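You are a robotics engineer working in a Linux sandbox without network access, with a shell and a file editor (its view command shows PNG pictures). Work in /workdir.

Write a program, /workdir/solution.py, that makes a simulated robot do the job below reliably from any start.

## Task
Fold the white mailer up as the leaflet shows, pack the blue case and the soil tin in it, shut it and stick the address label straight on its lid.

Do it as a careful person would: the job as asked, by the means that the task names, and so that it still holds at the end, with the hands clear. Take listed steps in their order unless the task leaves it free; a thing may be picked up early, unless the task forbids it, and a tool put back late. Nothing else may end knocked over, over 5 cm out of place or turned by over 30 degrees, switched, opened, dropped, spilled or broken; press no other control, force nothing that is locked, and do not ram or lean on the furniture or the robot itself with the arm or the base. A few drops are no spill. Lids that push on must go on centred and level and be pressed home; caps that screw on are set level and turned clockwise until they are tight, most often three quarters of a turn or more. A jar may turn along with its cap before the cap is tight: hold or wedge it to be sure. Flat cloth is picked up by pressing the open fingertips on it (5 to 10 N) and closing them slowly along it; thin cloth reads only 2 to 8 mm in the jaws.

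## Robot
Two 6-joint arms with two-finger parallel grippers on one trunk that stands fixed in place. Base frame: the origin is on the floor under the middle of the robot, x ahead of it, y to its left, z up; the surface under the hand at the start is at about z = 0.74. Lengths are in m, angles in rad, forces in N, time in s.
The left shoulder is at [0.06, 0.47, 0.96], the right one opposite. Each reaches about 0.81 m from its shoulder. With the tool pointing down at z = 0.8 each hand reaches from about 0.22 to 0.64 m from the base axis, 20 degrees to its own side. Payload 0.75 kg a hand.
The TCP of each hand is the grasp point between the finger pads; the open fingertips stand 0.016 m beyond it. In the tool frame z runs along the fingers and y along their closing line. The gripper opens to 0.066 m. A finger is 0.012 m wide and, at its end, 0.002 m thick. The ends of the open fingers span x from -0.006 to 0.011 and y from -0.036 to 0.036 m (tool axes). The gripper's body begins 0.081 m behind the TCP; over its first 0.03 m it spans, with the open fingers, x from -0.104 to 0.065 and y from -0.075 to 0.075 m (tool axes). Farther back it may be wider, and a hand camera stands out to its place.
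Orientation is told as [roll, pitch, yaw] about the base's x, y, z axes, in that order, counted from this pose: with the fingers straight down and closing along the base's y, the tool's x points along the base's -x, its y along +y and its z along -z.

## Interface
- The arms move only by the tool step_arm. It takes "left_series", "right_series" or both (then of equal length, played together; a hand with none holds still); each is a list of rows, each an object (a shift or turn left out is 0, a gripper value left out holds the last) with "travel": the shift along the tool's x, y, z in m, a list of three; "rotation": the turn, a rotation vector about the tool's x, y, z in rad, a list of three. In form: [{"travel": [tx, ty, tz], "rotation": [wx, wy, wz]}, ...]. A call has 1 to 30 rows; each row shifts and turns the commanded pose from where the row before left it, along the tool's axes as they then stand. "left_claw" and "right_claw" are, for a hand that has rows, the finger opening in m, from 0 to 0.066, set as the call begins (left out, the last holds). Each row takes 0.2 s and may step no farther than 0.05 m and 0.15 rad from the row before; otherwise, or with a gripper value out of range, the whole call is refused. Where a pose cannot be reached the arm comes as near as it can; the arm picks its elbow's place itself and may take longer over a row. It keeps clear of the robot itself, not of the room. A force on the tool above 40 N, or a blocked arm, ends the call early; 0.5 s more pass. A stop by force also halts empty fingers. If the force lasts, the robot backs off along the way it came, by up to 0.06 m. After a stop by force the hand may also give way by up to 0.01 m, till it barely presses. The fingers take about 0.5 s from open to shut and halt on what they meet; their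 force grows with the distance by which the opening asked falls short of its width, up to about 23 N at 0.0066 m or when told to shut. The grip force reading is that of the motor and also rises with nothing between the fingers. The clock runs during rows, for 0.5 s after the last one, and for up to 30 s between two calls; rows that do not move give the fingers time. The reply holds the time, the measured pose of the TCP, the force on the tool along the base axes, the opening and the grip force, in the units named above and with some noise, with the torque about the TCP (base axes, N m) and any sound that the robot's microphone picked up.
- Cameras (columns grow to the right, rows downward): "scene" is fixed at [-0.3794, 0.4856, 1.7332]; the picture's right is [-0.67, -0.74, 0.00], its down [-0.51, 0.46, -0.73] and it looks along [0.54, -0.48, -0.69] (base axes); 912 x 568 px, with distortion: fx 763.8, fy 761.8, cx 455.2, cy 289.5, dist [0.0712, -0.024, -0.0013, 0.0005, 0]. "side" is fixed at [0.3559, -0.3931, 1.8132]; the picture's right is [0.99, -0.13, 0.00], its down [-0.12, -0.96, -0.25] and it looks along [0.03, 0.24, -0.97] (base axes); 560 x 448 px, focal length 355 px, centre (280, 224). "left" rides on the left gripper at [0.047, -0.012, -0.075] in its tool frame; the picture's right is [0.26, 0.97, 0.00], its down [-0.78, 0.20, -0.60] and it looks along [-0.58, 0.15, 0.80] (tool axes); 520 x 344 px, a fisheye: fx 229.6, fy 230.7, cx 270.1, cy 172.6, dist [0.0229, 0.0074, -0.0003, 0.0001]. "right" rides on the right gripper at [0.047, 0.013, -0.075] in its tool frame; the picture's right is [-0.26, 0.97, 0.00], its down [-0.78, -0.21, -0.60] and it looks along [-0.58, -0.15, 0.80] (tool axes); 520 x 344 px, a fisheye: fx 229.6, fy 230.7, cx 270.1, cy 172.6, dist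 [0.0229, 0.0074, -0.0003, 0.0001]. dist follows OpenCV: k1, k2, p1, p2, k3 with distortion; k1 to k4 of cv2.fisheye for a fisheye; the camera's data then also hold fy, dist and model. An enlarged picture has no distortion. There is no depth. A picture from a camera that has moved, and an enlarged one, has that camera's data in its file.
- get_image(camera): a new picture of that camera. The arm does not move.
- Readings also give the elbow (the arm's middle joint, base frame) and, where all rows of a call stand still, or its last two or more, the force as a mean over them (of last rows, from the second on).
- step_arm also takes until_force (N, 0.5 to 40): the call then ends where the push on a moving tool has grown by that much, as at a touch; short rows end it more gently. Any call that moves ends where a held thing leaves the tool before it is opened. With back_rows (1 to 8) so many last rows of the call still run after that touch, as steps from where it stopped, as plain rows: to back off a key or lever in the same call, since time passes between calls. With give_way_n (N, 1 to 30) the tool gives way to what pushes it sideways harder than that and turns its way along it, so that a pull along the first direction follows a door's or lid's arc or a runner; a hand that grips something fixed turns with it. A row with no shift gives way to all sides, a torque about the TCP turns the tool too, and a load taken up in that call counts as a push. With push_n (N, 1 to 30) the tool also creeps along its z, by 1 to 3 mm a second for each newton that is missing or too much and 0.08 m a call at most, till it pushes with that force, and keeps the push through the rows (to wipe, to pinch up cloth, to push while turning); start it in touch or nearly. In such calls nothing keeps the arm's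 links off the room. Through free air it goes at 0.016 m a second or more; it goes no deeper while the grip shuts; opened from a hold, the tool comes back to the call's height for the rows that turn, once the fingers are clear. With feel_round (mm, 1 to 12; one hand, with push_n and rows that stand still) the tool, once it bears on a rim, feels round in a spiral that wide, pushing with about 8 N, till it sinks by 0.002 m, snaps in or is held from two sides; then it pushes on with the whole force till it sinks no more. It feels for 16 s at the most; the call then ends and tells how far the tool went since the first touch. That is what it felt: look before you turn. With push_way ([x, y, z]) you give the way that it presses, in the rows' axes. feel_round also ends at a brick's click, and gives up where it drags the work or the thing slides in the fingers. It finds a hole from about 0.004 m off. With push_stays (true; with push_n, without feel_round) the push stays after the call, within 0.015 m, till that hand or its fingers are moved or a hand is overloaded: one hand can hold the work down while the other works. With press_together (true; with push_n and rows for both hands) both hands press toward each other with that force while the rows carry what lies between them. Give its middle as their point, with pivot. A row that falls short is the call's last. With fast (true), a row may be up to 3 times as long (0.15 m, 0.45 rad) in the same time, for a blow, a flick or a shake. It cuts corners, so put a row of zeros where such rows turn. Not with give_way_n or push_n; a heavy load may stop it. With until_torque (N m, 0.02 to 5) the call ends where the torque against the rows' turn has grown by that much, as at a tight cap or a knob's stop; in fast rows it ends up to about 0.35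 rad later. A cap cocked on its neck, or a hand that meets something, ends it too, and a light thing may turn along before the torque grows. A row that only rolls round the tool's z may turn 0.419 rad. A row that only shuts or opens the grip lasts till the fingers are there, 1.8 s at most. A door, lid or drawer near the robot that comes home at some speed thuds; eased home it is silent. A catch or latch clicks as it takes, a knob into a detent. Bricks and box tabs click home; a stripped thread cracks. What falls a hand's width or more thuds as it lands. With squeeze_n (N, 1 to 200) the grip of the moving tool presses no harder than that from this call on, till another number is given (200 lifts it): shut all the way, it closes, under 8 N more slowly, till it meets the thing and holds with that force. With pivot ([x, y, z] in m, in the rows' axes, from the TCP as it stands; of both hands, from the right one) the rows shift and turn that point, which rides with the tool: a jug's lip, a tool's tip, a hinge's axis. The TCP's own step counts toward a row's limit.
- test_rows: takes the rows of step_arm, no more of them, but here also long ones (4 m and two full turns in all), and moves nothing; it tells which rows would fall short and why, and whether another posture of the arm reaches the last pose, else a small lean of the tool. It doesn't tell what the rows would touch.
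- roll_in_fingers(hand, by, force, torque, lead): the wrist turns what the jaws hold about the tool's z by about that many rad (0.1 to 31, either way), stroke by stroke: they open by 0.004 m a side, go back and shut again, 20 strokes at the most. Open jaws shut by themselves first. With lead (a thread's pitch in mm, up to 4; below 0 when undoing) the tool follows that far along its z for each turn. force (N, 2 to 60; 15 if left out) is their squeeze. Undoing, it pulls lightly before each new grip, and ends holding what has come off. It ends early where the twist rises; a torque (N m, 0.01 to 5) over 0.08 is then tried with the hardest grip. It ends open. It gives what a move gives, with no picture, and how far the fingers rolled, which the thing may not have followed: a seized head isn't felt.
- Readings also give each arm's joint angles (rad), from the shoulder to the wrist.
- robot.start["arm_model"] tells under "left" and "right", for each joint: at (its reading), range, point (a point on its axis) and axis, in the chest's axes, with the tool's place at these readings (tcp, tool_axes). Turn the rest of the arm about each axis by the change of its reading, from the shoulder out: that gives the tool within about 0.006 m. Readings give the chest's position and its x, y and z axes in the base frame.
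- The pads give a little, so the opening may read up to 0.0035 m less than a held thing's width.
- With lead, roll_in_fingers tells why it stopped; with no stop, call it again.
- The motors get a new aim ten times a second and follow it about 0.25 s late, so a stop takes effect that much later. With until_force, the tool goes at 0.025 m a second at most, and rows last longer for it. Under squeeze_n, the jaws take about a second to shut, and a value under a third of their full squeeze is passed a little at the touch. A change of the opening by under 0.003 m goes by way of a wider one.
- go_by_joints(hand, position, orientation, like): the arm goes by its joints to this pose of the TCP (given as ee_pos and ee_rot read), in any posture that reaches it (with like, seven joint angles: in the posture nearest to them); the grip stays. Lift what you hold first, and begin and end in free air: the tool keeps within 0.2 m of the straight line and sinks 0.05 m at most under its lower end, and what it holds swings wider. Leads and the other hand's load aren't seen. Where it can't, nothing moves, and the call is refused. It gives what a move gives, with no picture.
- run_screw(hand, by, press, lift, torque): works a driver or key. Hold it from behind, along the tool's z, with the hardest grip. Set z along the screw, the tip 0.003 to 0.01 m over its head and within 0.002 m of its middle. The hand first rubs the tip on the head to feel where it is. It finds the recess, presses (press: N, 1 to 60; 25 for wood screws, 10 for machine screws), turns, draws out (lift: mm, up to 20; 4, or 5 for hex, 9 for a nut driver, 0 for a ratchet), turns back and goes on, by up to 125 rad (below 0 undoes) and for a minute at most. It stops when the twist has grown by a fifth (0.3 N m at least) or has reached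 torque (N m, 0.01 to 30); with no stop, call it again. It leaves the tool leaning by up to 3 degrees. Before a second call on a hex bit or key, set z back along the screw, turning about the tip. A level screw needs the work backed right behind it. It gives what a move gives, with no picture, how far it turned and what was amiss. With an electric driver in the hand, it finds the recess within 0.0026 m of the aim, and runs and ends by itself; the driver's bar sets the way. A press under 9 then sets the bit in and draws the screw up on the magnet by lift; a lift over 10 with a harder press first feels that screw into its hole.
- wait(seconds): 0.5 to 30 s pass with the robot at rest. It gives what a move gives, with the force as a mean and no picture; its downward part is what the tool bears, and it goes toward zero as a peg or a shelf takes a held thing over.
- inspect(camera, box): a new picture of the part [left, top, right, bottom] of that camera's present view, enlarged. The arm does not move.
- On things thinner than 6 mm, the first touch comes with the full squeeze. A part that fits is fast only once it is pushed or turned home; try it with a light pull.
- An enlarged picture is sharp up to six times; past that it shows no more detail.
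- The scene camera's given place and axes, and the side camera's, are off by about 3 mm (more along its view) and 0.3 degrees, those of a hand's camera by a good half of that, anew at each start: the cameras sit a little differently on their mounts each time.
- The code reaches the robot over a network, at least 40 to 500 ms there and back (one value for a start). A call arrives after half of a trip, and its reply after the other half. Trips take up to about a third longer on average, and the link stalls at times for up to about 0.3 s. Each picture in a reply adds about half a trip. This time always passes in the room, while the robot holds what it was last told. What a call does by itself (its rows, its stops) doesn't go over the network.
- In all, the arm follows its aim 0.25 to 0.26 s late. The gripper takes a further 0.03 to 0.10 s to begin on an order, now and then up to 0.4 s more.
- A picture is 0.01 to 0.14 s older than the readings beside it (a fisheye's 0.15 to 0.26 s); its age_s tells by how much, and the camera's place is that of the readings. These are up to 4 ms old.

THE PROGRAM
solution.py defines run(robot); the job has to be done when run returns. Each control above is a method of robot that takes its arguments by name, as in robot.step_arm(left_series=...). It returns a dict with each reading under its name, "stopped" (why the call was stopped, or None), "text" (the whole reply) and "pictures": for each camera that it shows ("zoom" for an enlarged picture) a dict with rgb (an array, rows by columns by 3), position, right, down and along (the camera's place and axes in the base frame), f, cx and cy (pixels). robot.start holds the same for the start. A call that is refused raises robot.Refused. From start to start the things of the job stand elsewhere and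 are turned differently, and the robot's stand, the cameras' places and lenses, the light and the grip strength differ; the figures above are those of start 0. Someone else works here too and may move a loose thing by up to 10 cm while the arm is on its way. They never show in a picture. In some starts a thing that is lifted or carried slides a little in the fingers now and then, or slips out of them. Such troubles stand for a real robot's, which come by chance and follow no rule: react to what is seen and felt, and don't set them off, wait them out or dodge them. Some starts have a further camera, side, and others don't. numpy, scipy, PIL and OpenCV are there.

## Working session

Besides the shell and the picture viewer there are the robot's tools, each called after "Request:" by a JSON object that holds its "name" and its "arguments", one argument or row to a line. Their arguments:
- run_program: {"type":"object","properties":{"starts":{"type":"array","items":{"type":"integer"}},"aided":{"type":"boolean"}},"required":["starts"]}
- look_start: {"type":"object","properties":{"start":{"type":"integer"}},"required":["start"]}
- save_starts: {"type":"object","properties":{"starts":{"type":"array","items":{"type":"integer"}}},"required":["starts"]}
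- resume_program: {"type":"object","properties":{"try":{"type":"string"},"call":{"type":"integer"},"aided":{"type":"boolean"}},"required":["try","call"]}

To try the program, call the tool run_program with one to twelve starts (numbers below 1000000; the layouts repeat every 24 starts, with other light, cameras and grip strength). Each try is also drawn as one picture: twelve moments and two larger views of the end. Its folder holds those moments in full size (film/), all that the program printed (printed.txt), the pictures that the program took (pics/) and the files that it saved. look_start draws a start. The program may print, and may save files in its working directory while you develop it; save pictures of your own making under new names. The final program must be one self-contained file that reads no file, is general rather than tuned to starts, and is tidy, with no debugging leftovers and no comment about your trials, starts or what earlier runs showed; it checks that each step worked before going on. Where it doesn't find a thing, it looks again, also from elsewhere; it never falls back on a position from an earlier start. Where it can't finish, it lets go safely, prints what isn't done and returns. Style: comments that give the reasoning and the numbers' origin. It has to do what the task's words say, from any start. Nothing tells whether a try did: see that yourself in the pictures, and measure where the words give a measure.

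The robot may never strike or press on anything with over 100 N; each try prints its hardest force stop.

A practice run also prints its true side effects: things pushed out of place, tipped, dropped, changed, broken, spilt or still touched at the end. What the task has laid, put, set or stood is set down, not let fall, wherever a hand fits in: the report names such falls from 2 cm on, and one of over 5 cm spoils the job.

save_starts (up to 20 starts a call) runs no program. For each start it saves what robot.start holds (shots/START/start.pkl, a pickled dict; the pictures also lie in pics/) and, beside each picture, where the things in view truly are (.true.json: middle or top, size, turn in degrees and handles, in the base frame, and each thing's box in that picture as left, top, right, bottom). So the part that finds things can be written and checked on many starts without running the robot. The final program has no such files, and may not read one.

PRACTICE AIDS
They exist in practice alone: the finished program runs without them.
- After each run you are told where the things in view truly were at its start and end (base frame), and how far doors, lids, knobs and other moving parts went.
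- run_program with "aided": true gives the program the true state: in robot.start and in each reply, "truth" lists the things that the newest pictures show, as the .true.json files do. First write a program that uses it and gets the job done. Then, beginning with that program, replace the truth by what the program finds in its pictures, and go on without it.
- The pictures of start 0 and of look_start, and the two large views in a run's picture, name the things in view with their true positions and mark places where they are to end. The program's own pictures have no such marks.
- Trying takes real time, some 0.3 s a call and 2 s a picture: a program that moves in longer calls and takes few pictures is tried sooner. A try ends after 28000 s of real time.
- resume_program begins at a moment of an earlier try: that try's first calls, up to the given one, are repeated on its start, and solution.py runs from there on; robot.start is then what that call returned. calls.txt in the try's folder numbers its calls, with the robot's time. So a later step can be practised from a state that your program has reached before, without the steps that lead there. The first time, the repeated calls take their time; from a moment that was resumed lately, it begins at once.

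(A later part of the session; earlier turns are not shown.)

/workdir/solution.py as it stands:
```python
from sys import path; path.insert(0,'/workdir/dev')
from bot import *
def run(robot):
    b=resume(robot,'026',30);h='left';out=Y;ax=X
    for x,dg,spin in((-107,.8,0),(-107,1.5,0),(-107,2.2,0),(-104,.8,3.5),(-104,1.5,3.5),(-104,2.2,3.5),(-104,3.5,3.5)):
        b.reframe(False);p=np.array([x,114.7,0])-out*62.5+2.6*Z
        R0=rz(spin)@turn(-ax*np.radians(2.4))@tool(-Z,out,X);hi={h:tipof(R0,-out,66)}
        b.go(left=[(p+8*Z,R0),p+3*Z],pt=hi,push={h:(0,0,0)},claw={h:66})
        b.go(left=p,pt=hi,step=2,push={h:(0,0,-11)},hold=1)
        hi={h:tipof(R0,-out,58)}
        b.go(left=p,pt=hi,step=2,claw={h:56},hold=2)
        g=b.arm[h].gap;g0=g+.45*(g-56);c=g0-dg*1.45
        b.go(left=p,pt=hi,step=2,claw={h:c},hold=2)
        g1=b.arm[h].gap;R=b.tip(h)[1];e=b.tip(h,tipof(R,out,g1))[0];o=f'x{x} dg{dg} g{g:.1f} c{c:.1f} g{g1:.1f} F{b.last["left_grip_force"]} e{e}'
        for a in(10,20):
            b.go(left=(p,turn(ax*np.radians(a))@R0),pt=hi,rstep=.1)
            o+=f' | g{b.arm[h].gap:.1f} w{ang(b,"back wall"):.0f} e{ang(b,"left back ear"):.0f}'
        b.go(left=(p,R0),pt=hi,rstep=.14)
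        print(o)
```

```bash
cd /workdir; ls; wc -l dev/*.py solution.py
```

```text
dev
pics
runs
shots
snap.png
solution.py
start0
   95 dev/arm.py
  197 dev/bot.py
   58 dev/fit0.py
   72 dev/geo.py
   37 dev/kin0.py
   48 dev/lib0.py
   29 dev/util.py
   19 solution.py
  555 total
```

```bash
cd /workdir; cat dev/bot.py dev/arm.py
```

```text
import sys; sys.path.insert(0,'/workdir/dev')
from arm import *
import pickle, time, cv2
from util import project
import geo,os
from scipy.spatial import cKDTree
np.set_printoptions(suppress=True,linewidth=200,precision=1)
STIFF=np.array([80,200,190,20,100,50.])
class Bot:
    def __init__(s,robot,state=None):
        s.r=robot; s.last=robot.start; s.calls=0
        if state:
            s.__dict__.update(state)
            for a in s.arm.values(): a.read(robot.start)
        else:
            s.arm={h:Arm(robot.start,h) for h in HANDS}
            s.cams={k:{a:b for a,b in v.items() if a!='rgb'} for k,v in robot.start['pictures'].items()}
            s.o=np.zeros(3); s.Rb=np.eye(3)
        s.pics=[]; s.st0=pickle.load(open('/workdir/shots/14/start.pkl','rb'))
    def save(s,name):
        pickle.dump({k:v for k,v in s.__dict__.items() if k not in('r','pics','last','st0')},open(name+'.pkl','wb'))
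    def frame(s,x,y,yaw): s.o=np.array([x,y,740.]); s.Rb=rz(yaw)
    def reframe(s,say=True):
        T={t['name']:t for t in s.last['truth']};m=T['white mailer'];P=[(0,0)];W=[m['centre'][:2]]
        for n,p in(('left outer wall',(-93,0)),('right outer wall',(93,0)),('front wall',(0,-59)),('back wall',(0,59))):
            if 'white mailer '+n in T: P.append(p);W.append(T['white mailer '+n]['pivot'][:2])
        P=np.array(P)@[1,1j];W=np.array(W)@[1e3,1e3j]
        e=((W-W.mean())*np.conj(P-P.mean())).sum()+4000*np.exp(1j*np.radians(m['yaw']));e/=abs(e);o=W.mean()-e*P.mean()
        s.frame(o.real,o.imag,np.degrees(np.angle(e)))
        if say: print(f'frame {o.real:.1f} {o.imag:.1f} {np.degrees(np.angle(e)):.1f}')
    def tip(s,h,pt=TIP,wanted=False):
        p,R=s.arm[h].wanted() if wanted else s.arm[h].pose()
        return s.Rb.T@(p+R@pt-s.o),s.Rb.T@R
    def line(s,h,keys,pt,step,rstep):
        p,R=s.tip(h,pt,True); out=[]
        for k in keys:
            q,Q=(k if isinstance(k,tuple) and len(k)==2 else (k,R)); q=np.array(q,float)
            w=rotvec(R.T@Q); n=max(1,int(np.ceil(max(np.linalg.norm(q-p)/step,np.linalg.norm(w)/rstep)-1e-6)))
            out+=[(p+(q-p)*i/n,R@turn(w*i/n)) for i in range(1,n+1)]; p,R=q,Q
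        return out
    def go(s,step=30,rstep=.11,hold=0,claw={},pt={},learn=False,kw={},push={},**t):
        for h,F in push.items(): s.arm[h].push=s.Rb@np.array(F,float)
        paths={}
        for h,keys in t.items():
            if not isinstance(keys,list): keys=[keys]
            k=np.array(pt.get(h,TIP),float)
            paths[h]=[(s.o+s.Rb@(p-R@k),s.Rb@R) for p,R in s.line(h,keys,k,step,rstep)]
        n=max(len(v) for v in paths.values())
        Q={}
        for h,v in paths.items():
            a=s.arm[h]; q=a.goal+a.offset; L=[q]
            for p,R in v:
                q,miss=a.ik(p,R,q); L.append(q)
                if miss>1: print('MISS',h,round(miss),s.Rb.T@(p-s.o)); raise SystemExit
            L=np.array(L)-a.offset
            u=np.linspace(0,len(v),n+1)[1:]
            L=np.array([np.interp(u,np.arange(len(L)),L[:,j]) for j in range(6)]).T
            Q[h]=np.r_[L,[L[-1]]*hold] if hold else L
        s.check(Q,claw)
        s.play(Q,claw,learn,kw); s.save(f'c{s.calls}')
    def check(s,Q,claw):
        n=len(next(iter(Q.values()))); hh=tb=1e3
        for i in range(n):
            C={}
            for h,a in s.arm.items():
                C[h]=geo.cloud(*a.fk((Q[h][i] if h in Q else a.q)+a.offset),claw.get(h,a.claw))
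                tb=min(tb,C[h][:sum(len(v) for v in geo.BODY.values()),2].min()-740)
            hh=min(hh,cKDTree(C['left']).query(C['right'],distance_upper_bound=30)[0].min())
        if hh<12 or tb<6: print(f'  !! hands {hh:.0f} table {tb:.0f}')
        if hh<5 or tb<0: raise SystemExit
    def play(s,Q,claw={},learn=False,kw={}):
        rows={};info={}
        for h,L in Q.items():
            a=s.arm[h]; at=a.q.copy(); lead=a.lead.copy(); aims=[]; way=np.zeros(6)
            for q in L:
                d=q-at; up=d>7e-4; dn=d<-7e-4
                lead=np.where(up,-a.lag_up,np.where(dn,-a.lag_down,lead))
                way=np.where(up,np.maximum(way,0)+d,np.where(dn,np.minimum(way,0)+d,way))
                at=np.where(up|dn,q,at); aims.append(a.fk(q+lead+a.fk(q,True)[2][:3].T@getattr(a,'push',np.zeros(3))/1e3/STIFF))
            rows[h]=aims; a.lead=lead; a.goal=L[-1].copy(); info[h]=way
        # split rows that are too long
        cur={h:s.arm[h].aim for h in Q}; out={h:[] for h in Q}
        for i in range(len(next(iter(rows.values())))):
            m=1
            for h in Q:
                p,R=cur[h];q,T=rows[h][i]; m=max(m,int(np.ceil(max(np.linalg.norm(q-p)/49,np.linalg.norm(rotvec(R.T@T))/.148))))
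            for h in Q:
                p,R=cur[h];q,T=rows[h][i]; w=rotvec(R.T@T)/m
                for k in range(m):
                    out[h].append({'travel':((R@turn(w*k)).T@(q-p)/m/1e3).tolist(),'rotation':w.tolist()})
                cur[h]=rows[h][i]
        n=len(next(iter(out.values())))
        for i in range(0,n,30):
            args=dict(kw)
            for h in Q:
                args[h+'_series']=out[h][i:i+30]
                if h in claw: args[h+'_claw']=claw[h]/1e3; s.arm[h].claw=claw[h]
            s.last=s.r.step_arm(**args); s.calls+=1
            for a in s.arm.values(): a.read(s.last)
            if s.last['stopped']:
                print('STOP',s.last['stopped'])
                for h in Q: a=s.arm[h]; a.aim=a.told; a.goal=a.q.copy(); a.lead[:]=0
                if 'held thing' in s.last['stopped']:
                    import re; k=int(re.search(r'row (\d+)',s.last['stopped'])[1])+i
                    k=min(int(k*len(next(iter(Q.values())))/n),len(next(iter(Q.values())))-1)
                    return s.play({h:L[k:] for h,L in Q.items()},claw,learn,kw)
                if 'until_force' not in kw: s.show('stopped'); raise SystemExit
                return
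            for l in s.last['text'].split('\n'):
                if not l.startswith(('t:','left_','right_','chest','left joints','right joints')): print('   >>',l)
                if 'out of reach' in l: s.show('short'); raise SystemExit
        for h in Q:
            a=s.arm[h]; a.aim=cur[h]
            if learn:
                e=a.q-(a.goal+a.lead); w=info[h]
                a.lag_up=np.where(w>.01,.5*a.lag_up+.5*e,a.lag_up); a.lag_down=np.where(w<-.01,.5*a.lag_down+.5*e,a.lag_down)
    def show(s,tag='',hs=HANDS,pt={}):
        o=f'{s.calls} t{s.last["t"]} {tag}'
        for h in hs:
            k=np.array(pt.get(h,TIP),float);p=s.tip(h,k)[0]
            o+=f' | {h[0]} {p} e{p-s.tip(h,k,True)[0]} F{s.Rb.T@s.arm[h].force} g{s.arm[h].gap:.1f}'
        print(o+' ||'+s.truth())
    def truth(s):
        o=''
        for t in s.last.get('truth',[]):
            n=t['name']
            if n=='white mailer':
                o+=f' box{s.Rb.T@(1e3*np.array(t["centre"])-s.o)} yaw{t["yaw"]:.0f} tilt{t["tilt"]}'
            elif 'now' in t and abs(t['now'])>.5: o+=' '+''.join(w[0] for w in n.split()[2:]).upper()+f'={t["now"]:.1f}'
        return o
    def snap(s,cam='scene',at=(0,30,40),size=260):
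        if cam in HANDS:
            r=s.r.get_image(camera=cam); im=r['pictures'][cam]['rgb']
        else:
            c=s.cams[cam]; P=(s.o+s.Rb@np.array(at,float))/1e3; u=project(c,P); k=c['f']*size/1e3/np.linalg.norm(P-c['position'])
            r=s.r.inspect(camera=cam,box=[int(max(0,u[0]-k)),int(max(0,u[1]-k*.62)),int(u[0]+k),int(u[1]+k*.62)]); im=r['pictures']['zoom']['rgb']
        s.calls+=1; s.add(im); s.save(f'c{s.calls}')
    def add(s,im):
        im=cv2.resize(im,(512,322),interpolation=cv2.INTER_AREA).copy(); cv2.putText(im,str(s.calls),(3,14),0,.5,(255,255,0)); s.pics.append(im)
        P=s.pics+[np.zeros_like(im)]*(-len(s.pics)%3)
        cv2.imwrite('/workdir/snap.png',np.vstack([np.hstack(P[i:i+3]) for i in range(0,len(P),3)])[...,::-1])
def start14(robot):
    b=Bot(robot); b.frame(324,5,-89.2)
    b.arm['left'].offset=np.radians([1.04,.9,-1.23,-3.68,1.57,-2.31]); b.arm['right'].offset=np.radians([-1.16,-.34,.47,3.25,-.28,.74])
    return b
def fing(sg,gap): return np.array([2.5,sg*(gap/2+1),16.])

def arc(c,u,r,a0,a1,n=None):
    n=n or int(abs(a1-a0)/12)+1
    return [np.array(c)+r*(np.cos(a)*np.array(u)+np.sin(a)*np.array([0,0,1])) for a in np.radians(np.linspace(a0,a1,n+1))[1:]]
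def resume(robot,run,name):
    import glob
    if isinstance(name,int): name=f'c{name}'
    return Bot(robot,pickle.load(open(glob.glob(f'/workdir/runs/{run}_*/{name}.pkl')[0],'rb')))
def handzoom(b,h,pt,half=45):
    c=b.cams[h]; a=b.arm[h]; p,R=Arm(b.st0,h).told
    u=project(c,(p+R@pt)/1e3)
    r=b.r.inspect(camera=h,box=[int(u[0]-half),int(u[1]-half),int(u[0]+half),int(u[1]+half)]); b.calls+=1
    b.add(r['pictures']['zoom']['rgb'][100:420])

def tool(z,y,big=None):
    """tool axes from finger direction z and (about) closing line y; big: side the big mount should be on"""
    z=np.array(z,float);z/=np.linalg.norm(z);y=np.array(y,float);y=y-z*(y@z);y/=np.linalg.norm(y);x=np.cross(y,z)
    if big is not None and x@big>0: x,y=-x,-y
    return np.c_[x,y,z]
def dirv(az,tilt): return lean(az,tilt)[:,2]
def tipof(R,toward,gap): return fing(1 if R[:,1]@np.array(toward,float)>0 else -1,gap)
X,Y,Z=np.eye(3)
def ang(b,name):
    v=[t['now'] for t in b.last['truth'] if t['name']=='white mailer '+name]
    return v[0] if v else np.nan

def pinch(b,h,at,out,angle,big,release=True,shut=53):
    out=np.array(out,float);ax=np.cross(out,Z);H=[h]
    R0=turn(-ax*np.radians(2.4))@tool(-Z,out,big)
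    hi={h:tipof(R0,-out,66)};p=np.array(at,float)-out*62.5+(3.7 if h=='right' else 2.8)*Z
    b.go(**{h:[(p+40*Z,R0)]},claw={h:66},pt=hi,push={h:(0,0,0)})
    b.go(**{h:p+4*Z},pt=hi,step=12)
    b.go(**{h:p},pt=hi,step=2,push={h:(0,0,-11)},hold=1)
    hi={h:tipof(R0,-out,57)}
    b.go(**{h:p},pt=hi,step=2,claw={h:shut},hold=2)
    R1=turn(ax*np.radians(angle))@R0
    b.go(**{h:(p,R1)},pt=hi,rstep=.1); b.show('up',H,hi)
    if release: unpinch(b,h)
def unpinch(b,h):
    p,R=b.tip(h,TIP,True)
    b.go(**{h:p+3*Z},push={h:(0,0,0)},claw={h:min(66,b.arm[h].gap+8)},hold=1)
    b.go(**{h:p+3*Z-40*R[:,2]+10*Z},step=15)
def wall(th,r,off=0,x=0): return np.array([x,59,1.5])+rx(th)@[0,r,-off]
def both(b,h,out,tag):
    g=b.arm[h].gap;R=b.tip(h)[1]
    print(b.calls,tag,'in',b.tip(h,tipof(R,-out,g))[0],'edge',b.tip(h,tipof(R,out,g))[0],'g',round(g,1),'F',b.arm[h].force[2],b.truth())
def eargrip(th,phi,beta,r=16,y=30):
    """tip place and tool axes for a grip on the right back ear: wall angle th, ear angle phi, tool beta degrees up the wall"""
    W=rx(th);E=W@ry(-phi);b_=np.radians(beta)
    p=np.array([90,59,1.5])+E@[r,y,0]
    return p,tool(-E@[np.cos(b_),np.sin(b_),0],E@Z,big=E@Y)
import numpy as np
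from scipy.spatial.transform import Rotation

HANDS = ("left", "right")
DOWN = np.diag([-1.0, 1.0, -1.0])      # tool axes at roll = pitch = yaw = 0
JOINTS = [0, 1, 3, 4, 5, 6]            # the third reading belongs to no joint
TIP = np.array([2.5, 0.0, 16.0])       # middle of the fingertips in the tool frame, mm


def turn(w):
    """Rotation matrix of a rotation vector."""
    a = float(np.sqrt(w[0] * w[0] + w[1] * w[1] + w[2] * w[2]))
    if a < 1e-12:
        return np.eye(3)
    K = np.array([[0, -w[2], w[1]], [w[2], 0, -w[0]], [-w[1], w[0], 0]]) / a
    return np.eye(3) + np.sin(a) * K + (1 - np.cos(a)) * K @ K


def rotvec(R):
    return Rotation.from_matrix(R).as_rotvec()


def rx(deg): return turn([np.radians(deg), 0, 0])
def ry(deg): return turn([0, np.radians(deg), 0])
def rz(deg): return turn([0, 0, np.radians(deg)])


def lean(az, tilt, spin=0.0):
    """Tool axes: fingers `tilt` degrees off straight down toward azimuth `az`."""
    return rz(az) @ ry(-tilt) @ DOWN @ rz(spin)


class Arm:
    """Kinematics of one arm in mm, with its joint offsets and its friction."""

    def __init__(self, start, hand):
        m = start["arm_model"][hand]
        chest = 1e3 * np.array(start["chest position"])
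        self.hand = hand
        self.at = np.array(m["at"])[JOINTS]
        self.range = np.array(m["range"])[JOINTS]
        self.axis = np.array(m["axis"])[JOINTS]
        self.axis /= np.linalg.norm(self.axis, axis=1)[:, None]
        self.point = 1e3 * np.array(m["point"])[JOINTS] + chest
        self.tcp = 1e3 * np.array(m["tcp"]) + chest
        U, _, V = np.linalg.svd(np.array(m["tool_axes"]).T)
        self.axes = U @ V
        self.offset = np.zeros(6)
        self.lag_up = -np.array([6, 10, 7, 4, 3, 4]) * 1e-3
        self.lag_down = np.array([6, 11, 12, 4, 3, 4]) * 1e-3
        self.read(start)
        self.aim = self.told
        self.lead = np.zeros(6)
        self.goal = self.q.copy()
        self.claw = self.gap

    def fk(self, q, jacobian=False):
        R, t, axes, points = np.eye(3), np.zeros(3), [], []
        for a, c, d in zip(self.axis, self.point, q - self.at):
            Q = turn(a * d)
            axes.append(R @ a)
            points.append(R @ c + t)
            t, R = t + R @ (c - Q @ c), R @ Q
        p, R = R @ self.tcp + t, R @ self.axes
        if not jacobian:
            return p, R
        axes = np.array(axes)
        return p, R, np.r_[np.cross(axes, p - np.array(points)).T, 200 * axes.T]

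    def ik(self, p, R, q):
        """Joints near q for a pose, and by how many mm they miss it."""
        q = np.array(q, float)
        for _ in range(40):
            p1, R1, J = self.fk(q, True)
            e = np.r_[p - p1, 200 * rotvec(R @ R1.T)]
            if np.abs(e).max() < 0.01:
                break
            step = np.linalg.solve(J.T @ J + 4 * np.eye(6), J.T @ e)
            q += step * min(1.0, 0.3 / np.abs(step).max())
            q = np.clip(q, self.range[:, 0] + 0.01, self.range[:, 1] - 0.01)
        return q, float(np.linalg.norm(e))

    def read(self, reply):
        h = self.hand
        self.told = (1e3 * np.array(reply[h + "_ee_pos"]),
                     Rotation.from_euler("xyz", reply[h + "_ee_rot"]).as_matrix() @ DOWN)
        self.q = self.ik(*self.told, np.array(reply[h + "_joint angles"])[JOINTS])[0]
        self.gap = 1e3 * reply[h + "_finger_gap"]
        self.force = np.array(reply[h + "_wrist_force"])

    def pose(self):
        return self.fk(self.q + self.offset)

    def wanted(self):
        return self.fk(self.goal + self.offset)
```

```bash
cd /workdir; cat dev/geo.py; cat /tmp/p.py; cat solution.py
```

```text
from arm import *
from scipy.spatial import cKDTree
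def boxpts(x,y,z,d=9):
    g=[np.linspace(a,b,max(2,int((b-a)/d)+1)) for a,b in(x,y,z)]
    P=np.stack(np.meshgrid(*g,indexing='ij'),-1).reshape(-1,3)
    return P[((P==P.min(0))|(P==P.max(0))).any(1)]
BODY={'rail':boxpts((-20,25),(-76,76),(-99,-73)),'plate':boxpts((-35,32),(-50,50),(-104,-97)),'cam':boxpts((45,66),(-22,22),(-94,-71)),
 'mount':boxpts((-110,-35),(-26,26),(-137,-94)),'motor':boxpts((-35,20),(-22,22),(-215,-99))}
def finger(gap,sg):
    P=[]
    for d in np.arange(0,90,4.):
        s=min(d/66,1)
        for x in np.linspace(-3.5-24.5*s,8.5+20.5*s,3+int(s*5)):
            for y in(6*d/73,2+min(24*d/51,24)): P.append([x,sg*(gap/2+y),16-d])
    return np.array(P)
def parts(gap): return dict(BODY,fp=finger(gap,1),fm=finger(gap,-1))
def cloud(p,R,gap): return p+np.vstack(list(parts(gap).values()))@R.T
def armcloud(a,q,gap):
    p,R=a.fk(q); Rr,t=np.eye(3),np.zeros(3);pts=[]
    for ax,c,d in zip(a.axis,a.point,q-a.at):
        Q=turn(ax*d);pts.append(Rr@c+t);t,Rr=t+Rr@(c-Q@c),Rr@Q
    return cloud(p,R,gap),np.linspace(pts[2],pts[4],12)
# card: name -> (parent, hinge point, hinge axis, polygon) for the right half; mirrored for the left
def panels(A):
    """A: angles by short names FW BW L T  and per side (R/L): FE BE OW WT IW LW"""
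    out={}
    def sub(T,c,ax,a):
        Q=turn(np.array(ax,float)*np.radians(a));c=np.array([*c,1.5]);return T[0]@Q,T[0]@(c-Q@c)+T[1]
    def put(n,T,poly): out[n]=(T,np.array(poly,float))
    I=(np.eye(3),np.zeros(3));g=lambda k:A.get(k,0)
    put('floor',I,[(-93,-59),(93,-59),(93,59),(-93,59)])
    F=sub(I,(0,-59),(-1,0,0),g('FW'));B=sub(I,(0,59),(1,0,0),g('BW'));L=sub(B,(0,117),(1,0,0),g('L'));T=sub(L,(0,231.5),(1,0,0),g('TF'))
    put('FW',F,[(-91.5,-59),(-91.5,-117.3),(91.5,-117.3),(91.5,-59)]);put('BW',B,[(-91.5,59),(91.5,59),(91.5,117),(-91.5,117)])
    put('L',L,[(-83.5,117),(83.5,117),(83.5,231.5),(-83.5,231.5)]);put('TF',T,[(-78.5,231.5),(78.5,231.5),(78.5,270),(65,284.5),(-65,284.5),(-78.5,270)])
    for n,s in(('R',1),('L',-1)):
        m=lambda P,sy=1:[(s*x,sy*y) for x,y in P];ax=(0,-s,0)
        ear=[(90,62),(146.3,66),(146.3,99.3),(121,113.5),(90,115.3)]
        put(n+'FE',sub(F,(s*90,0),ax,g(n+'FE')),m(ear,-1));put(n+'BE',sub(B,(s*90,0),ax,g(n+'BE')),m(ear))
        put(n+'LW',sub(L,(s*82.5,0),ax,g(n+'LW')),m([(82.5,120),(99,126),(114,140),(132.5,168.5),(132.5,208.5),(82.5,225.5)]))
        O=sub(I,(s*93,0),ax,g(n+'OW'));W=sub(O,(s*151,0),ax,g(n+'WT'));N=sub(W,(s*158,0),ax,g(n+'IW'))
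        put(n+'OW',O,m([(93,-60.8),(151,-60.8),(151,60.8),(93,60.8)]));put(n+'WT',W,m([(151,-57),(158,-57),(158,57),(151,57)]))
        put(n+'IW',N,m([(158,-57),(216,-53.8),(216,53.8),(158,57)]))
    return out
def sdist(panel,P):
    """distance of points from a panel's 3 mm slab"""
    (R,t),poly=panel;Q=(P-t)@R;a=poly;b=np.roll(poly,-1,0);e=b-a
    u=np.clip(((Q[:,None,:2]-a)*e).sum(2)/(e*e).sum(1),0,1);d=np.linalg.norm(Q[:,None,:2]-a-u[...,None]*e,axis=2).min(1)
    cr=e[:,0]*(Q[:,None,1]-a[:,1])-e[:,1]*(Q[:,None,0]-a[:,0]);ins=(cr>=0).all(1)|(cr<=0).all(1)
    return np.hypot(np.where(ins,0,d),Q[:,2]-1.5)-1.5
def near(p,R,gap,A,lim=6):
    o=[];pn=panels(A)
    for k,P in parts(gap).items():
        P=p+P@R.T
        if P[:,2].min()<lim+3 and k[0]!='f' or P[:,2].min()<-1: o.append(f'{k}-table {P[:,2].min():.0f}')
        for n,x in pn.items():
            d=sdist(x,P)
            if d.min()<lim: o.append(f'{k}-{n} {d.min():.0f}'+(f'@{16-((P[d.argmin()]-p)@R)[2]:.0f}' if k[0]=='f' else ''))
    return ', '.join(o)
def draw(scenes,path='/tmp/v.png',k=.75):
    import cv2
    rows=[]
    for A,hands in scenes:
        col=[]
        for M in(np.array([[1,0,0],[0,-1,0.]]),np.array([[1,0,0],[0,0,-1.]]),np.array([[0,1,0],[0,0,-1.]])):
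            top=M[1,1]!=0;im=np.full((300 if top else 200,400,3),255,np.uint8);o=np.array([200,170 if top else 190])
            f=lambda P:(o+k*P@M.T).astype(np.int32)
            for (R,t),poly in panels(A).values(): cv2.polylines(im,[f(np.c_[poly,np.full(len(poly),1.5)]@R.T+t)],True,(0,0,0))
            for (p,R,g),c in zip(hands,((255,0,0),(0,0,255))):
                for P in parts(g).values(): cv2.polylines(im,[cv2.convexHull(f(p+P@R.T))],True,c)
            col.append(im)
        rows.append(np.vstack(col))
    cv2.imwrite(path,np.hstack(rows))
import sys; sys.path.insert(0,'/workdir/dev')
from bot import *
st=pickle.load(open('/workdir/shots/14/start.pkl','rb'));A={h:Arm(st,h) for h in HANDS}
Rb=rz(-90);o=np.array([337,-15,740.])
def chk(tag,h,p,R,pt,gap,ang):
    P=np.array(p)-R@pt;q,m=A[h].ik(o+Rb@P,Rb@R,A[h].q)
    print(tag,'miss',round(m),np.degrees(q).round(),geo.near(P,R,gap,ang));return P,R,gap
if __name__=='__main__':
  for th,phi,beta in((0,42,0),(20,35,10),(45,15,25),(70,0,35),(100,0,40),(125,0,45),(135,0,50)):
    chk(f'crank{th}','right',*eargrip(th,phi,beta),TIP,3,{'BW':th,'RBE':phi})
  for th in(0,90,110):
    chk('hold','left',(-65,-40,6),lean(40,40),TIP,66,{'BW':th})
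  for th in(120,140,165):
    chk('press','left',wall(th,47,3,-40),tool(dirv(0,10)+0*Y,X,Y),TIP,30,{'BW':th})
    chk('press','left',wall(th,47,3,-40),tool(dirv(0,25),X,-Y),TIP,0,{'BW':th})
from sys import path; path.insert(0,'/workdir/dev')
from bot import *
def run(robot):
    b=resume(robot,'026',30);h='left';out=Y;ax=X
    for x,dg,spin in((-107,.8,0),(-107,1.5,0),(-107,2.2,0),(-104,.8,3.5),(-104,1.5,3.5),(-104,2.2,3.5),(-104,3.5,3.5)):
        b.reframe(False);p=np.array([x,114.7,0])-out*62.5+2.6*Z
        R0=rz(spin)@turn(-ax*np.radians(2.4))@tool(-Z,out,X);hi={h:tipof(R0,-out,66)}
        b.go(left=[(p+8*Z,R0),p+3*Z],pt=hi,push={h:(0,0,0)},claw={h:66})
        b.go(left=p,pt=hi,step=2,push={h:(0,0,-11)},hold=1)
        hi={h:tipof(R0,-out,58)}
        b.go(left=p,pt=hi,step=2,claw={h:56},hold=2)
        g=b.arm[h].gap;g0=g+.45*(g-56);c=g0-dg*1.45
        b.go(left=p,pt=hi,step=2,claw={h:c},hold=2)
        g1=b.arm[h].gap;R=b.tip(h)[1];e=b.tip(h,tipof(R,out,g1))[0];o=f'x{x} dg{dg} g{g:.1f} c{c:.1f} g{g1:.1f} F{b.last["left_grip_force"]} e{e}'
        for a in(10,20):
            b.go(left=(p,turn(ax*np.radians(a))@R0),pt=hi,rstep=.1)
            o+=f' | g{b.arm[h].gap:.1f} w{ang(b,"back wall"):.0f} e{ang(b,"left back ear"):.0f}'
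        b.go(left=(p,R0),pt=hi,rstep=.14)
        print(o)
```

View /workdir/start0/pics/000_scene.png

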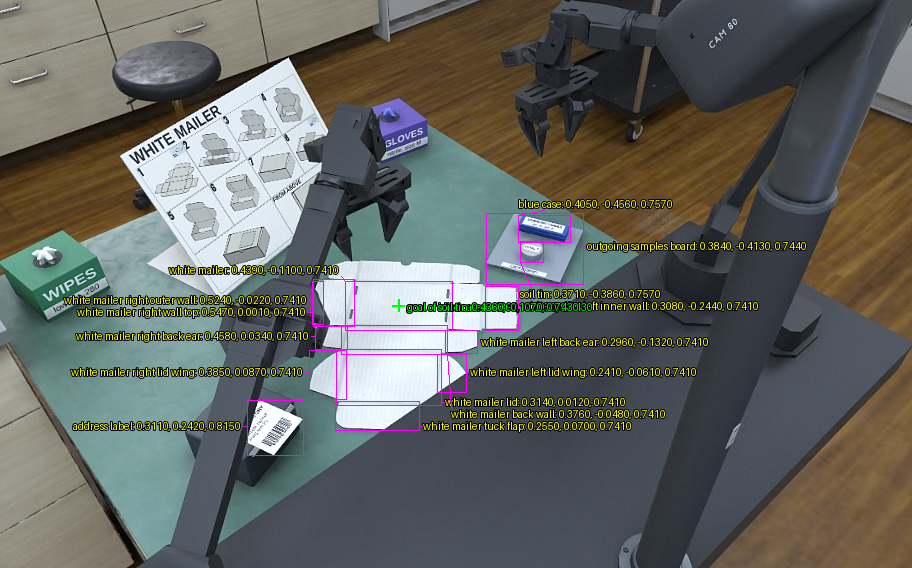

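```bash
cd /workdir; ls shots/14 shots/14/pics; ls runs | tail -30; cat dev/fit0.py dev/kin0.py dev/util.py; ls runs/023_start14; cat runs/023_start14/calls.txt | head -40
```

```text
shots/14:
pics
start.pkl

shots/14/pics:
000_left.json
000_left.png
000_left.true.json
000_right.json
000_right.png
000_right.true.json
000_scene.json
000_scene.png
000_scene.true.json
000_side.json
000_side.png
000_side.true.json
003_start4
004_start0
005_start14
006_start14
007_start14
008_start14
009_start14
010_start14
011_start14
012_start14
013_start14
014_start14
015_start14
016_start14
017_start14
018_start14
019_start14
020_start14
021_start14
022_start14
023_start14
024_start14
025_start14
026_start14
027_start14
028_start14
import sys; sys.path.insert(0,'/workdir/dev')
from util import *
from lib0 import *
from scipy.optimize import least_squares
from scipy.ndimage import map_coordinates
HALF=[(0,284.5),(56.5,284.5),(65,282.8),(72,278),(76.8,271),(78.5,262.5),(78.5,233),(83.5,233),(83.5,225.5),(132.5,208.5),(132.5,168.5),(127,159),(121,149),(114,140),(107,132),(99,126),(92,122),(83.5,120),None,
 (91.5,115.3),(121,113.5),(146.3,99.3),(146.3,66),None,(153.3,60.8),(153.3,57),(216,53.8),(216,43),None,(216,19),(216,-19),None,(216,-43),(216,-53.8),(153.3,-57),(153.3,-60.8),None,
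 (146.3,-66),(146.3,-99.3),(121,-113.5),(91.5,-115.3),None,(91.5,-117.3),(11,-117.3)]
def samples(step=6):
    P=[];N=[]
    for sg in(1,-1):
        for a,b in zip(HALF,HALF[1:]):
            if a is None or b is None: continue
            a=np.array(a,float);b=np.array(b,float);L=np.linalg.norm(b-a)
            if L<7: continue
            t=(b-a)/L;n=np.array([-t[1],t[0]]);k=max(1,int(L/step))
            for i in range(k):
                q=a+(b-a)*(i+.5)/k;P.append([sg*q[0],q[1],0]);N.append([sg*n[0],n[1],0])
    return np.array(P)/1e3,np.array(N,float)
def moved(c,x):
    d=dict(c);Q=expm(x[3:]);d['position']=c['position']+x[:3]
    for k in('right','down','along'): d[k]=Q@c[k]
    return d
def fitcam(c,o,yaw,draw=None):
    P,N=samples();Rz=expm([0,0,yaw]);P=P@Rz.T+o;N=N@Rz.T
    rgb=c['rgb'].astype(np.float32);W=cv2.GaussianBlur(rgb[...,0],(0,0),.7)
    x=np.zeros(6)
    for rng in(25,14,8,4,3):
        d=moved(c,x);u=project(d,P);n=project(d,P+N*1e-3)-u
        T=np.c_[-N[:,1],N[:,0],N[:,2]];t=project(d,P+T*1e-3)-u;t/=np.linalg.norm(t,axis=1)[:,None]
        m=np.c_[t[:,1],-t[:,0]];m*=np.sign((m*n).sum(1))[:,None]
        s=np.arange(-rng-4,rng+4.01,.25);q=u[:,None]+s[None,:,None]*m[:,None]
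        prof=map_coordinates(W,[q[...,1],q[...,0]],order=1,cval=np.nan)
        g=prof[:,:-8]-prof[:,8:];g=np.nan_to_num(g);g[:,:12]=0;g[:,-12:]=0
        i=g.argmax(1);e=u+s[i+4][:,None]*m;out=e+4*m
        col=np.stack([map_coordinates(rgb[...,k],[out[:,1],out[:,0]],order=1) for k in range(3)],1)
        ok=(g.max(1)>25)&(col[:,1]>col[:,0]*1.08)&(col[:,1]>45)&((P-d['position'])@d['along']>0.01)
        f=lambda x:((project(moved(c,x),P[ok])-e[ok])*m[ok]).sum(1)
        r=least_squares(lambda x:np.r_[f(x),x[:3]/.03,x[3:]/.15],x,loss='cauchy',f_scale=max(.5,rng/6),x_scale=[.01]*3+[.03]*3);x=r.x
    res=f(x)
    if draw:
        im=cv2.resize(c['rgb'],None,fx=2,fy=2)
        for a in project(c,P): cv2.circle(im,tuple((a*2+.5).astype(int).tolist()),1,(0,0,255),-1)
        for a,k in zip(project(moved(c,x),P),ok): cv2.circle(im,tuple((a*2+.5).astype(int).tolist()),2,(255,0,0) if k else (255,255,0),-1)
        Image.fromarray(im).save(draw)
    return x,ok.sum(),np.median(abs(res))
if __name__=='__main__':
    st,log=pickle.load(open(sys.argv[1],'rb'));o=[float(sys.argv[2]),float(sys.argv[3]),.743];yaw=np.radians(float(sys.argv[4]))
    out=[]
    for k,e in enumerate(log):
        h=e['h'];c=e['img']['pictures'][h]
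        x,n,r=fitcam(c,o,yaw,f'/tmp/f{k}.png')
        p=np.array(e['img'][h+'_ee_pos'] if h+'_ee_pos' in e['img'] else e['last'][h+'_ee_pos'])
        dt=x[:3]+(expm(x[3:])-np.eye(3))@(p-c['position'])
        R=rpy2R(e['last'][h+'_ee_rot'])
        print(k,h,n,round(r,2),'dTCP',np.round(dt*1e3,1),'drot',np.round(np.degrees(x[3:]),1),'in tool',np.round(R.T@dt*1e3,1),np.round(np.degrees(R.T@x[3:]),1))
        out.append((h,e['last'][h+'_joint angles'],p,R,dt,x[3:],n,r))
    pickle.dump((st['arm_model'],out),open(sys.argv[1].replace('log','fit'),'wb'))
import sys; sys.path.insert(0,'/workdir/dev')
from lib0 import *
from scipy.optimize import least_squares
J=[0,1,3,4,5,6]
def fk(m,q,full=False):
    R=np.eye(3);t=np.zeros(3);ax=[];pt=[]
    for j,qq in zip(J,q):
        a=np.array(m['axis'][j]);a/=np.linalg.norm(a);c=np.array(m['point'][j]);Q=expm(a*(qq-m['at'][j]))
        ax.append(R@a);pt.append(R@c+t+[0,0,.96])
        t=t+R@(c-Q@c);R=R@Q
    U,_,V=np.linalg.svd(np.array(m['tool_axes']).T)
    out=R@np.array(m['tcp'])+t+[0,0,.96],R@U@V
    return out+(np.array(ax),np.array(pt)) if full else out
if __name__=='__main__':
    M,out=pickle.load(open(sys.argv[1],'rb'))
    np.set_printoptions(suppress=True,linewidth=200)
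    for h in('left','right'):
        D=[e for e in out if e[0]==h and e[6]>70];m=M[h]
        print('fk err',np.round([np.abs(fk(m,np.array(e[1])[J])[0]-e[2]).max()*1e3 for e in D],1))
        for mode in(0,1,2,3):
            def f(x):
                r=[]
                for _,q,p,R,dt,dw,n,_ in D:
                    q=np.array(q)[J];p0,R0_,ax,pt=fk(m,q,True)
                    d=x[:6].copy()
                    if mode>=2:
                        g=np.array([0,0,-1.]);com=[(pt[2],.6),(pt[4],.5),((p0+pt[4])/2,.8)]
                        tq=np.array([sum(w*np.cross(c-pt[j],g)@ax[j] for c,w in com[max(0,min(j-1,2)):]) for j in range(6)])
                        d+=x[12:18]*tq
                    p1,R1=fk(m,q+d)
                    if mode>=1: p1=p1+R1@x[6:9];R1=R1@expm(x[9:12])
                    if mode>=3: p1=p1+x[18:21]
                    r.append(np.r_[(p1-p0-dt)*1e3,np.degrees(rv(R1@R0_.T)-dw)*3])
                return np.array(r)
            x=least_squares(lambda x:np.r_[f(x).ravel(),x[:6],x[6:9]*300,x[9:12]*200,x[12:18]*5,x[18:]*100],np.zeros(21)).x
            r=f(x);print(h,mode,'off',np.round(np.degrees(x[:6]),2),'tool',np.round(x[6:9]*1e3,1),np.round(np.degrees(x[9:12]),2),'sag',np.round(x[12:18],3),np.round(x[18:]*1e3,1),'rms',np.round(r.std(0)/[1,1,1,3,3,3],2))
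        print(np.round(r/[1,1,1,3,3,3],1))
import json, numpy as np, cv2
from PIL import Image
def load(path):
    path=path[:-4] if path.endswith('.png') else path
    c=json.load(open(path+'.json'))
    for k in ('position','right','down','along','dist'):
        if k in c: c[k]=np.array(c[k],float)
    c['rgb']=np.array(Image.open(path+'.png').convert('RGB'))
    return c
def project(c,P):
    P=np.asarray(P,float)-c['position']
    x=P@c['right'];y=P@c['down'];z=P@c['along']
    f=c['f'];fy=c.get('fy',f);m=c.get('model')
    if m=='fisheye':
        r=np.hypot(x,y)+1e-12;th=np.arctan2(r,z);k=c['dist']
        td=th*(1+k[0]*th**2+k[1]*th**4+k[2]*th**6+k[3]*th**8)
        u=x/r*td;v=y/r*td
    else:
        u=x/z;v=y/z
        if m=='radial':
            k1,k2,p1,p2,k3=c['dist'];r2=u*u+v*v;g=1+k1*r2+k2*r2**2+k3*r2**3
            u,v=u*g+2*p1*u*v+p2*(r2+2*u*u),v*g+p1*(r2+2*v*v)+2*p2*u*v
    return np.stack([f*u+c['cx'],fy*v+c['cy']],-1)
def rectify(c,o,ex,ey,xr,yr,res):
    xs=np.arange(xr[0],xr[1],res);ys=np.arange(yr[1],yr[0],-res)
    X,Y=np.meshgrid(xs,ys)
    P=np.asarray(o)+X[...,None]*np.asarray(ex)+Y[...,None]*np.asarray(ey)
    uv=project(c,P).astype(np.float32)
    return cv2.remap(c['rgb'],uv[...,0],uv[...,1],cv2.INTER_LINEAR)
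c1.pkl
c10.pkl
c11.pkl
c12.pkl
c13.pkl
c14.pkl
c15.pkl
c16.pkl
c17.pkl
c18.pkl
c19.pkl
c2.pkl
c20.pkl
c21.pkl
c22.pkl
c23.pkl
c24.pkl
c25.pkl
c26.pkl
c27.pkl
c28.pkl
c29.pkl
c3.pkl
c30.pkl
c4.pkl
c5.pkl
c6.pkl
c7.pkl
c8.pkl
c9.pkl
calls.txt
film
film.png
pics
printed.txt
solution.py
1 2.1 s step_arm
2 3.9 s step_arm
3 5.3 s step_arm
4 7.4 s step_arm
5 11.2 s step_arm
6 12.6 s step_arm
7 13.9 s step_arm
8 16.1 s step_arm
9 17.9 s step_arm
10 19.8 s step_arm
11 23.5 s step_arm
12 24.7 s step_arm
13 25.9 s step_arm
14 27.2 s step_arm
15 29.4 s step_arm
16 31.4 s step_arm
17 33.2 s step_arm
18 37.5 s step_arm
19 39.8 s step_arm
20 41.2 s step_arm
21 42.5 s step_arm
22 44.7 s step_arm
23 46.6 s step_arm
24 48.4 s step_arm
25 52.1 s step_arm
26 53.5 s step_arm
27 54.8 s step_arm
28 56.9 s step_arm
29 59.4 s step_arm
30 59.5 s inspect
```

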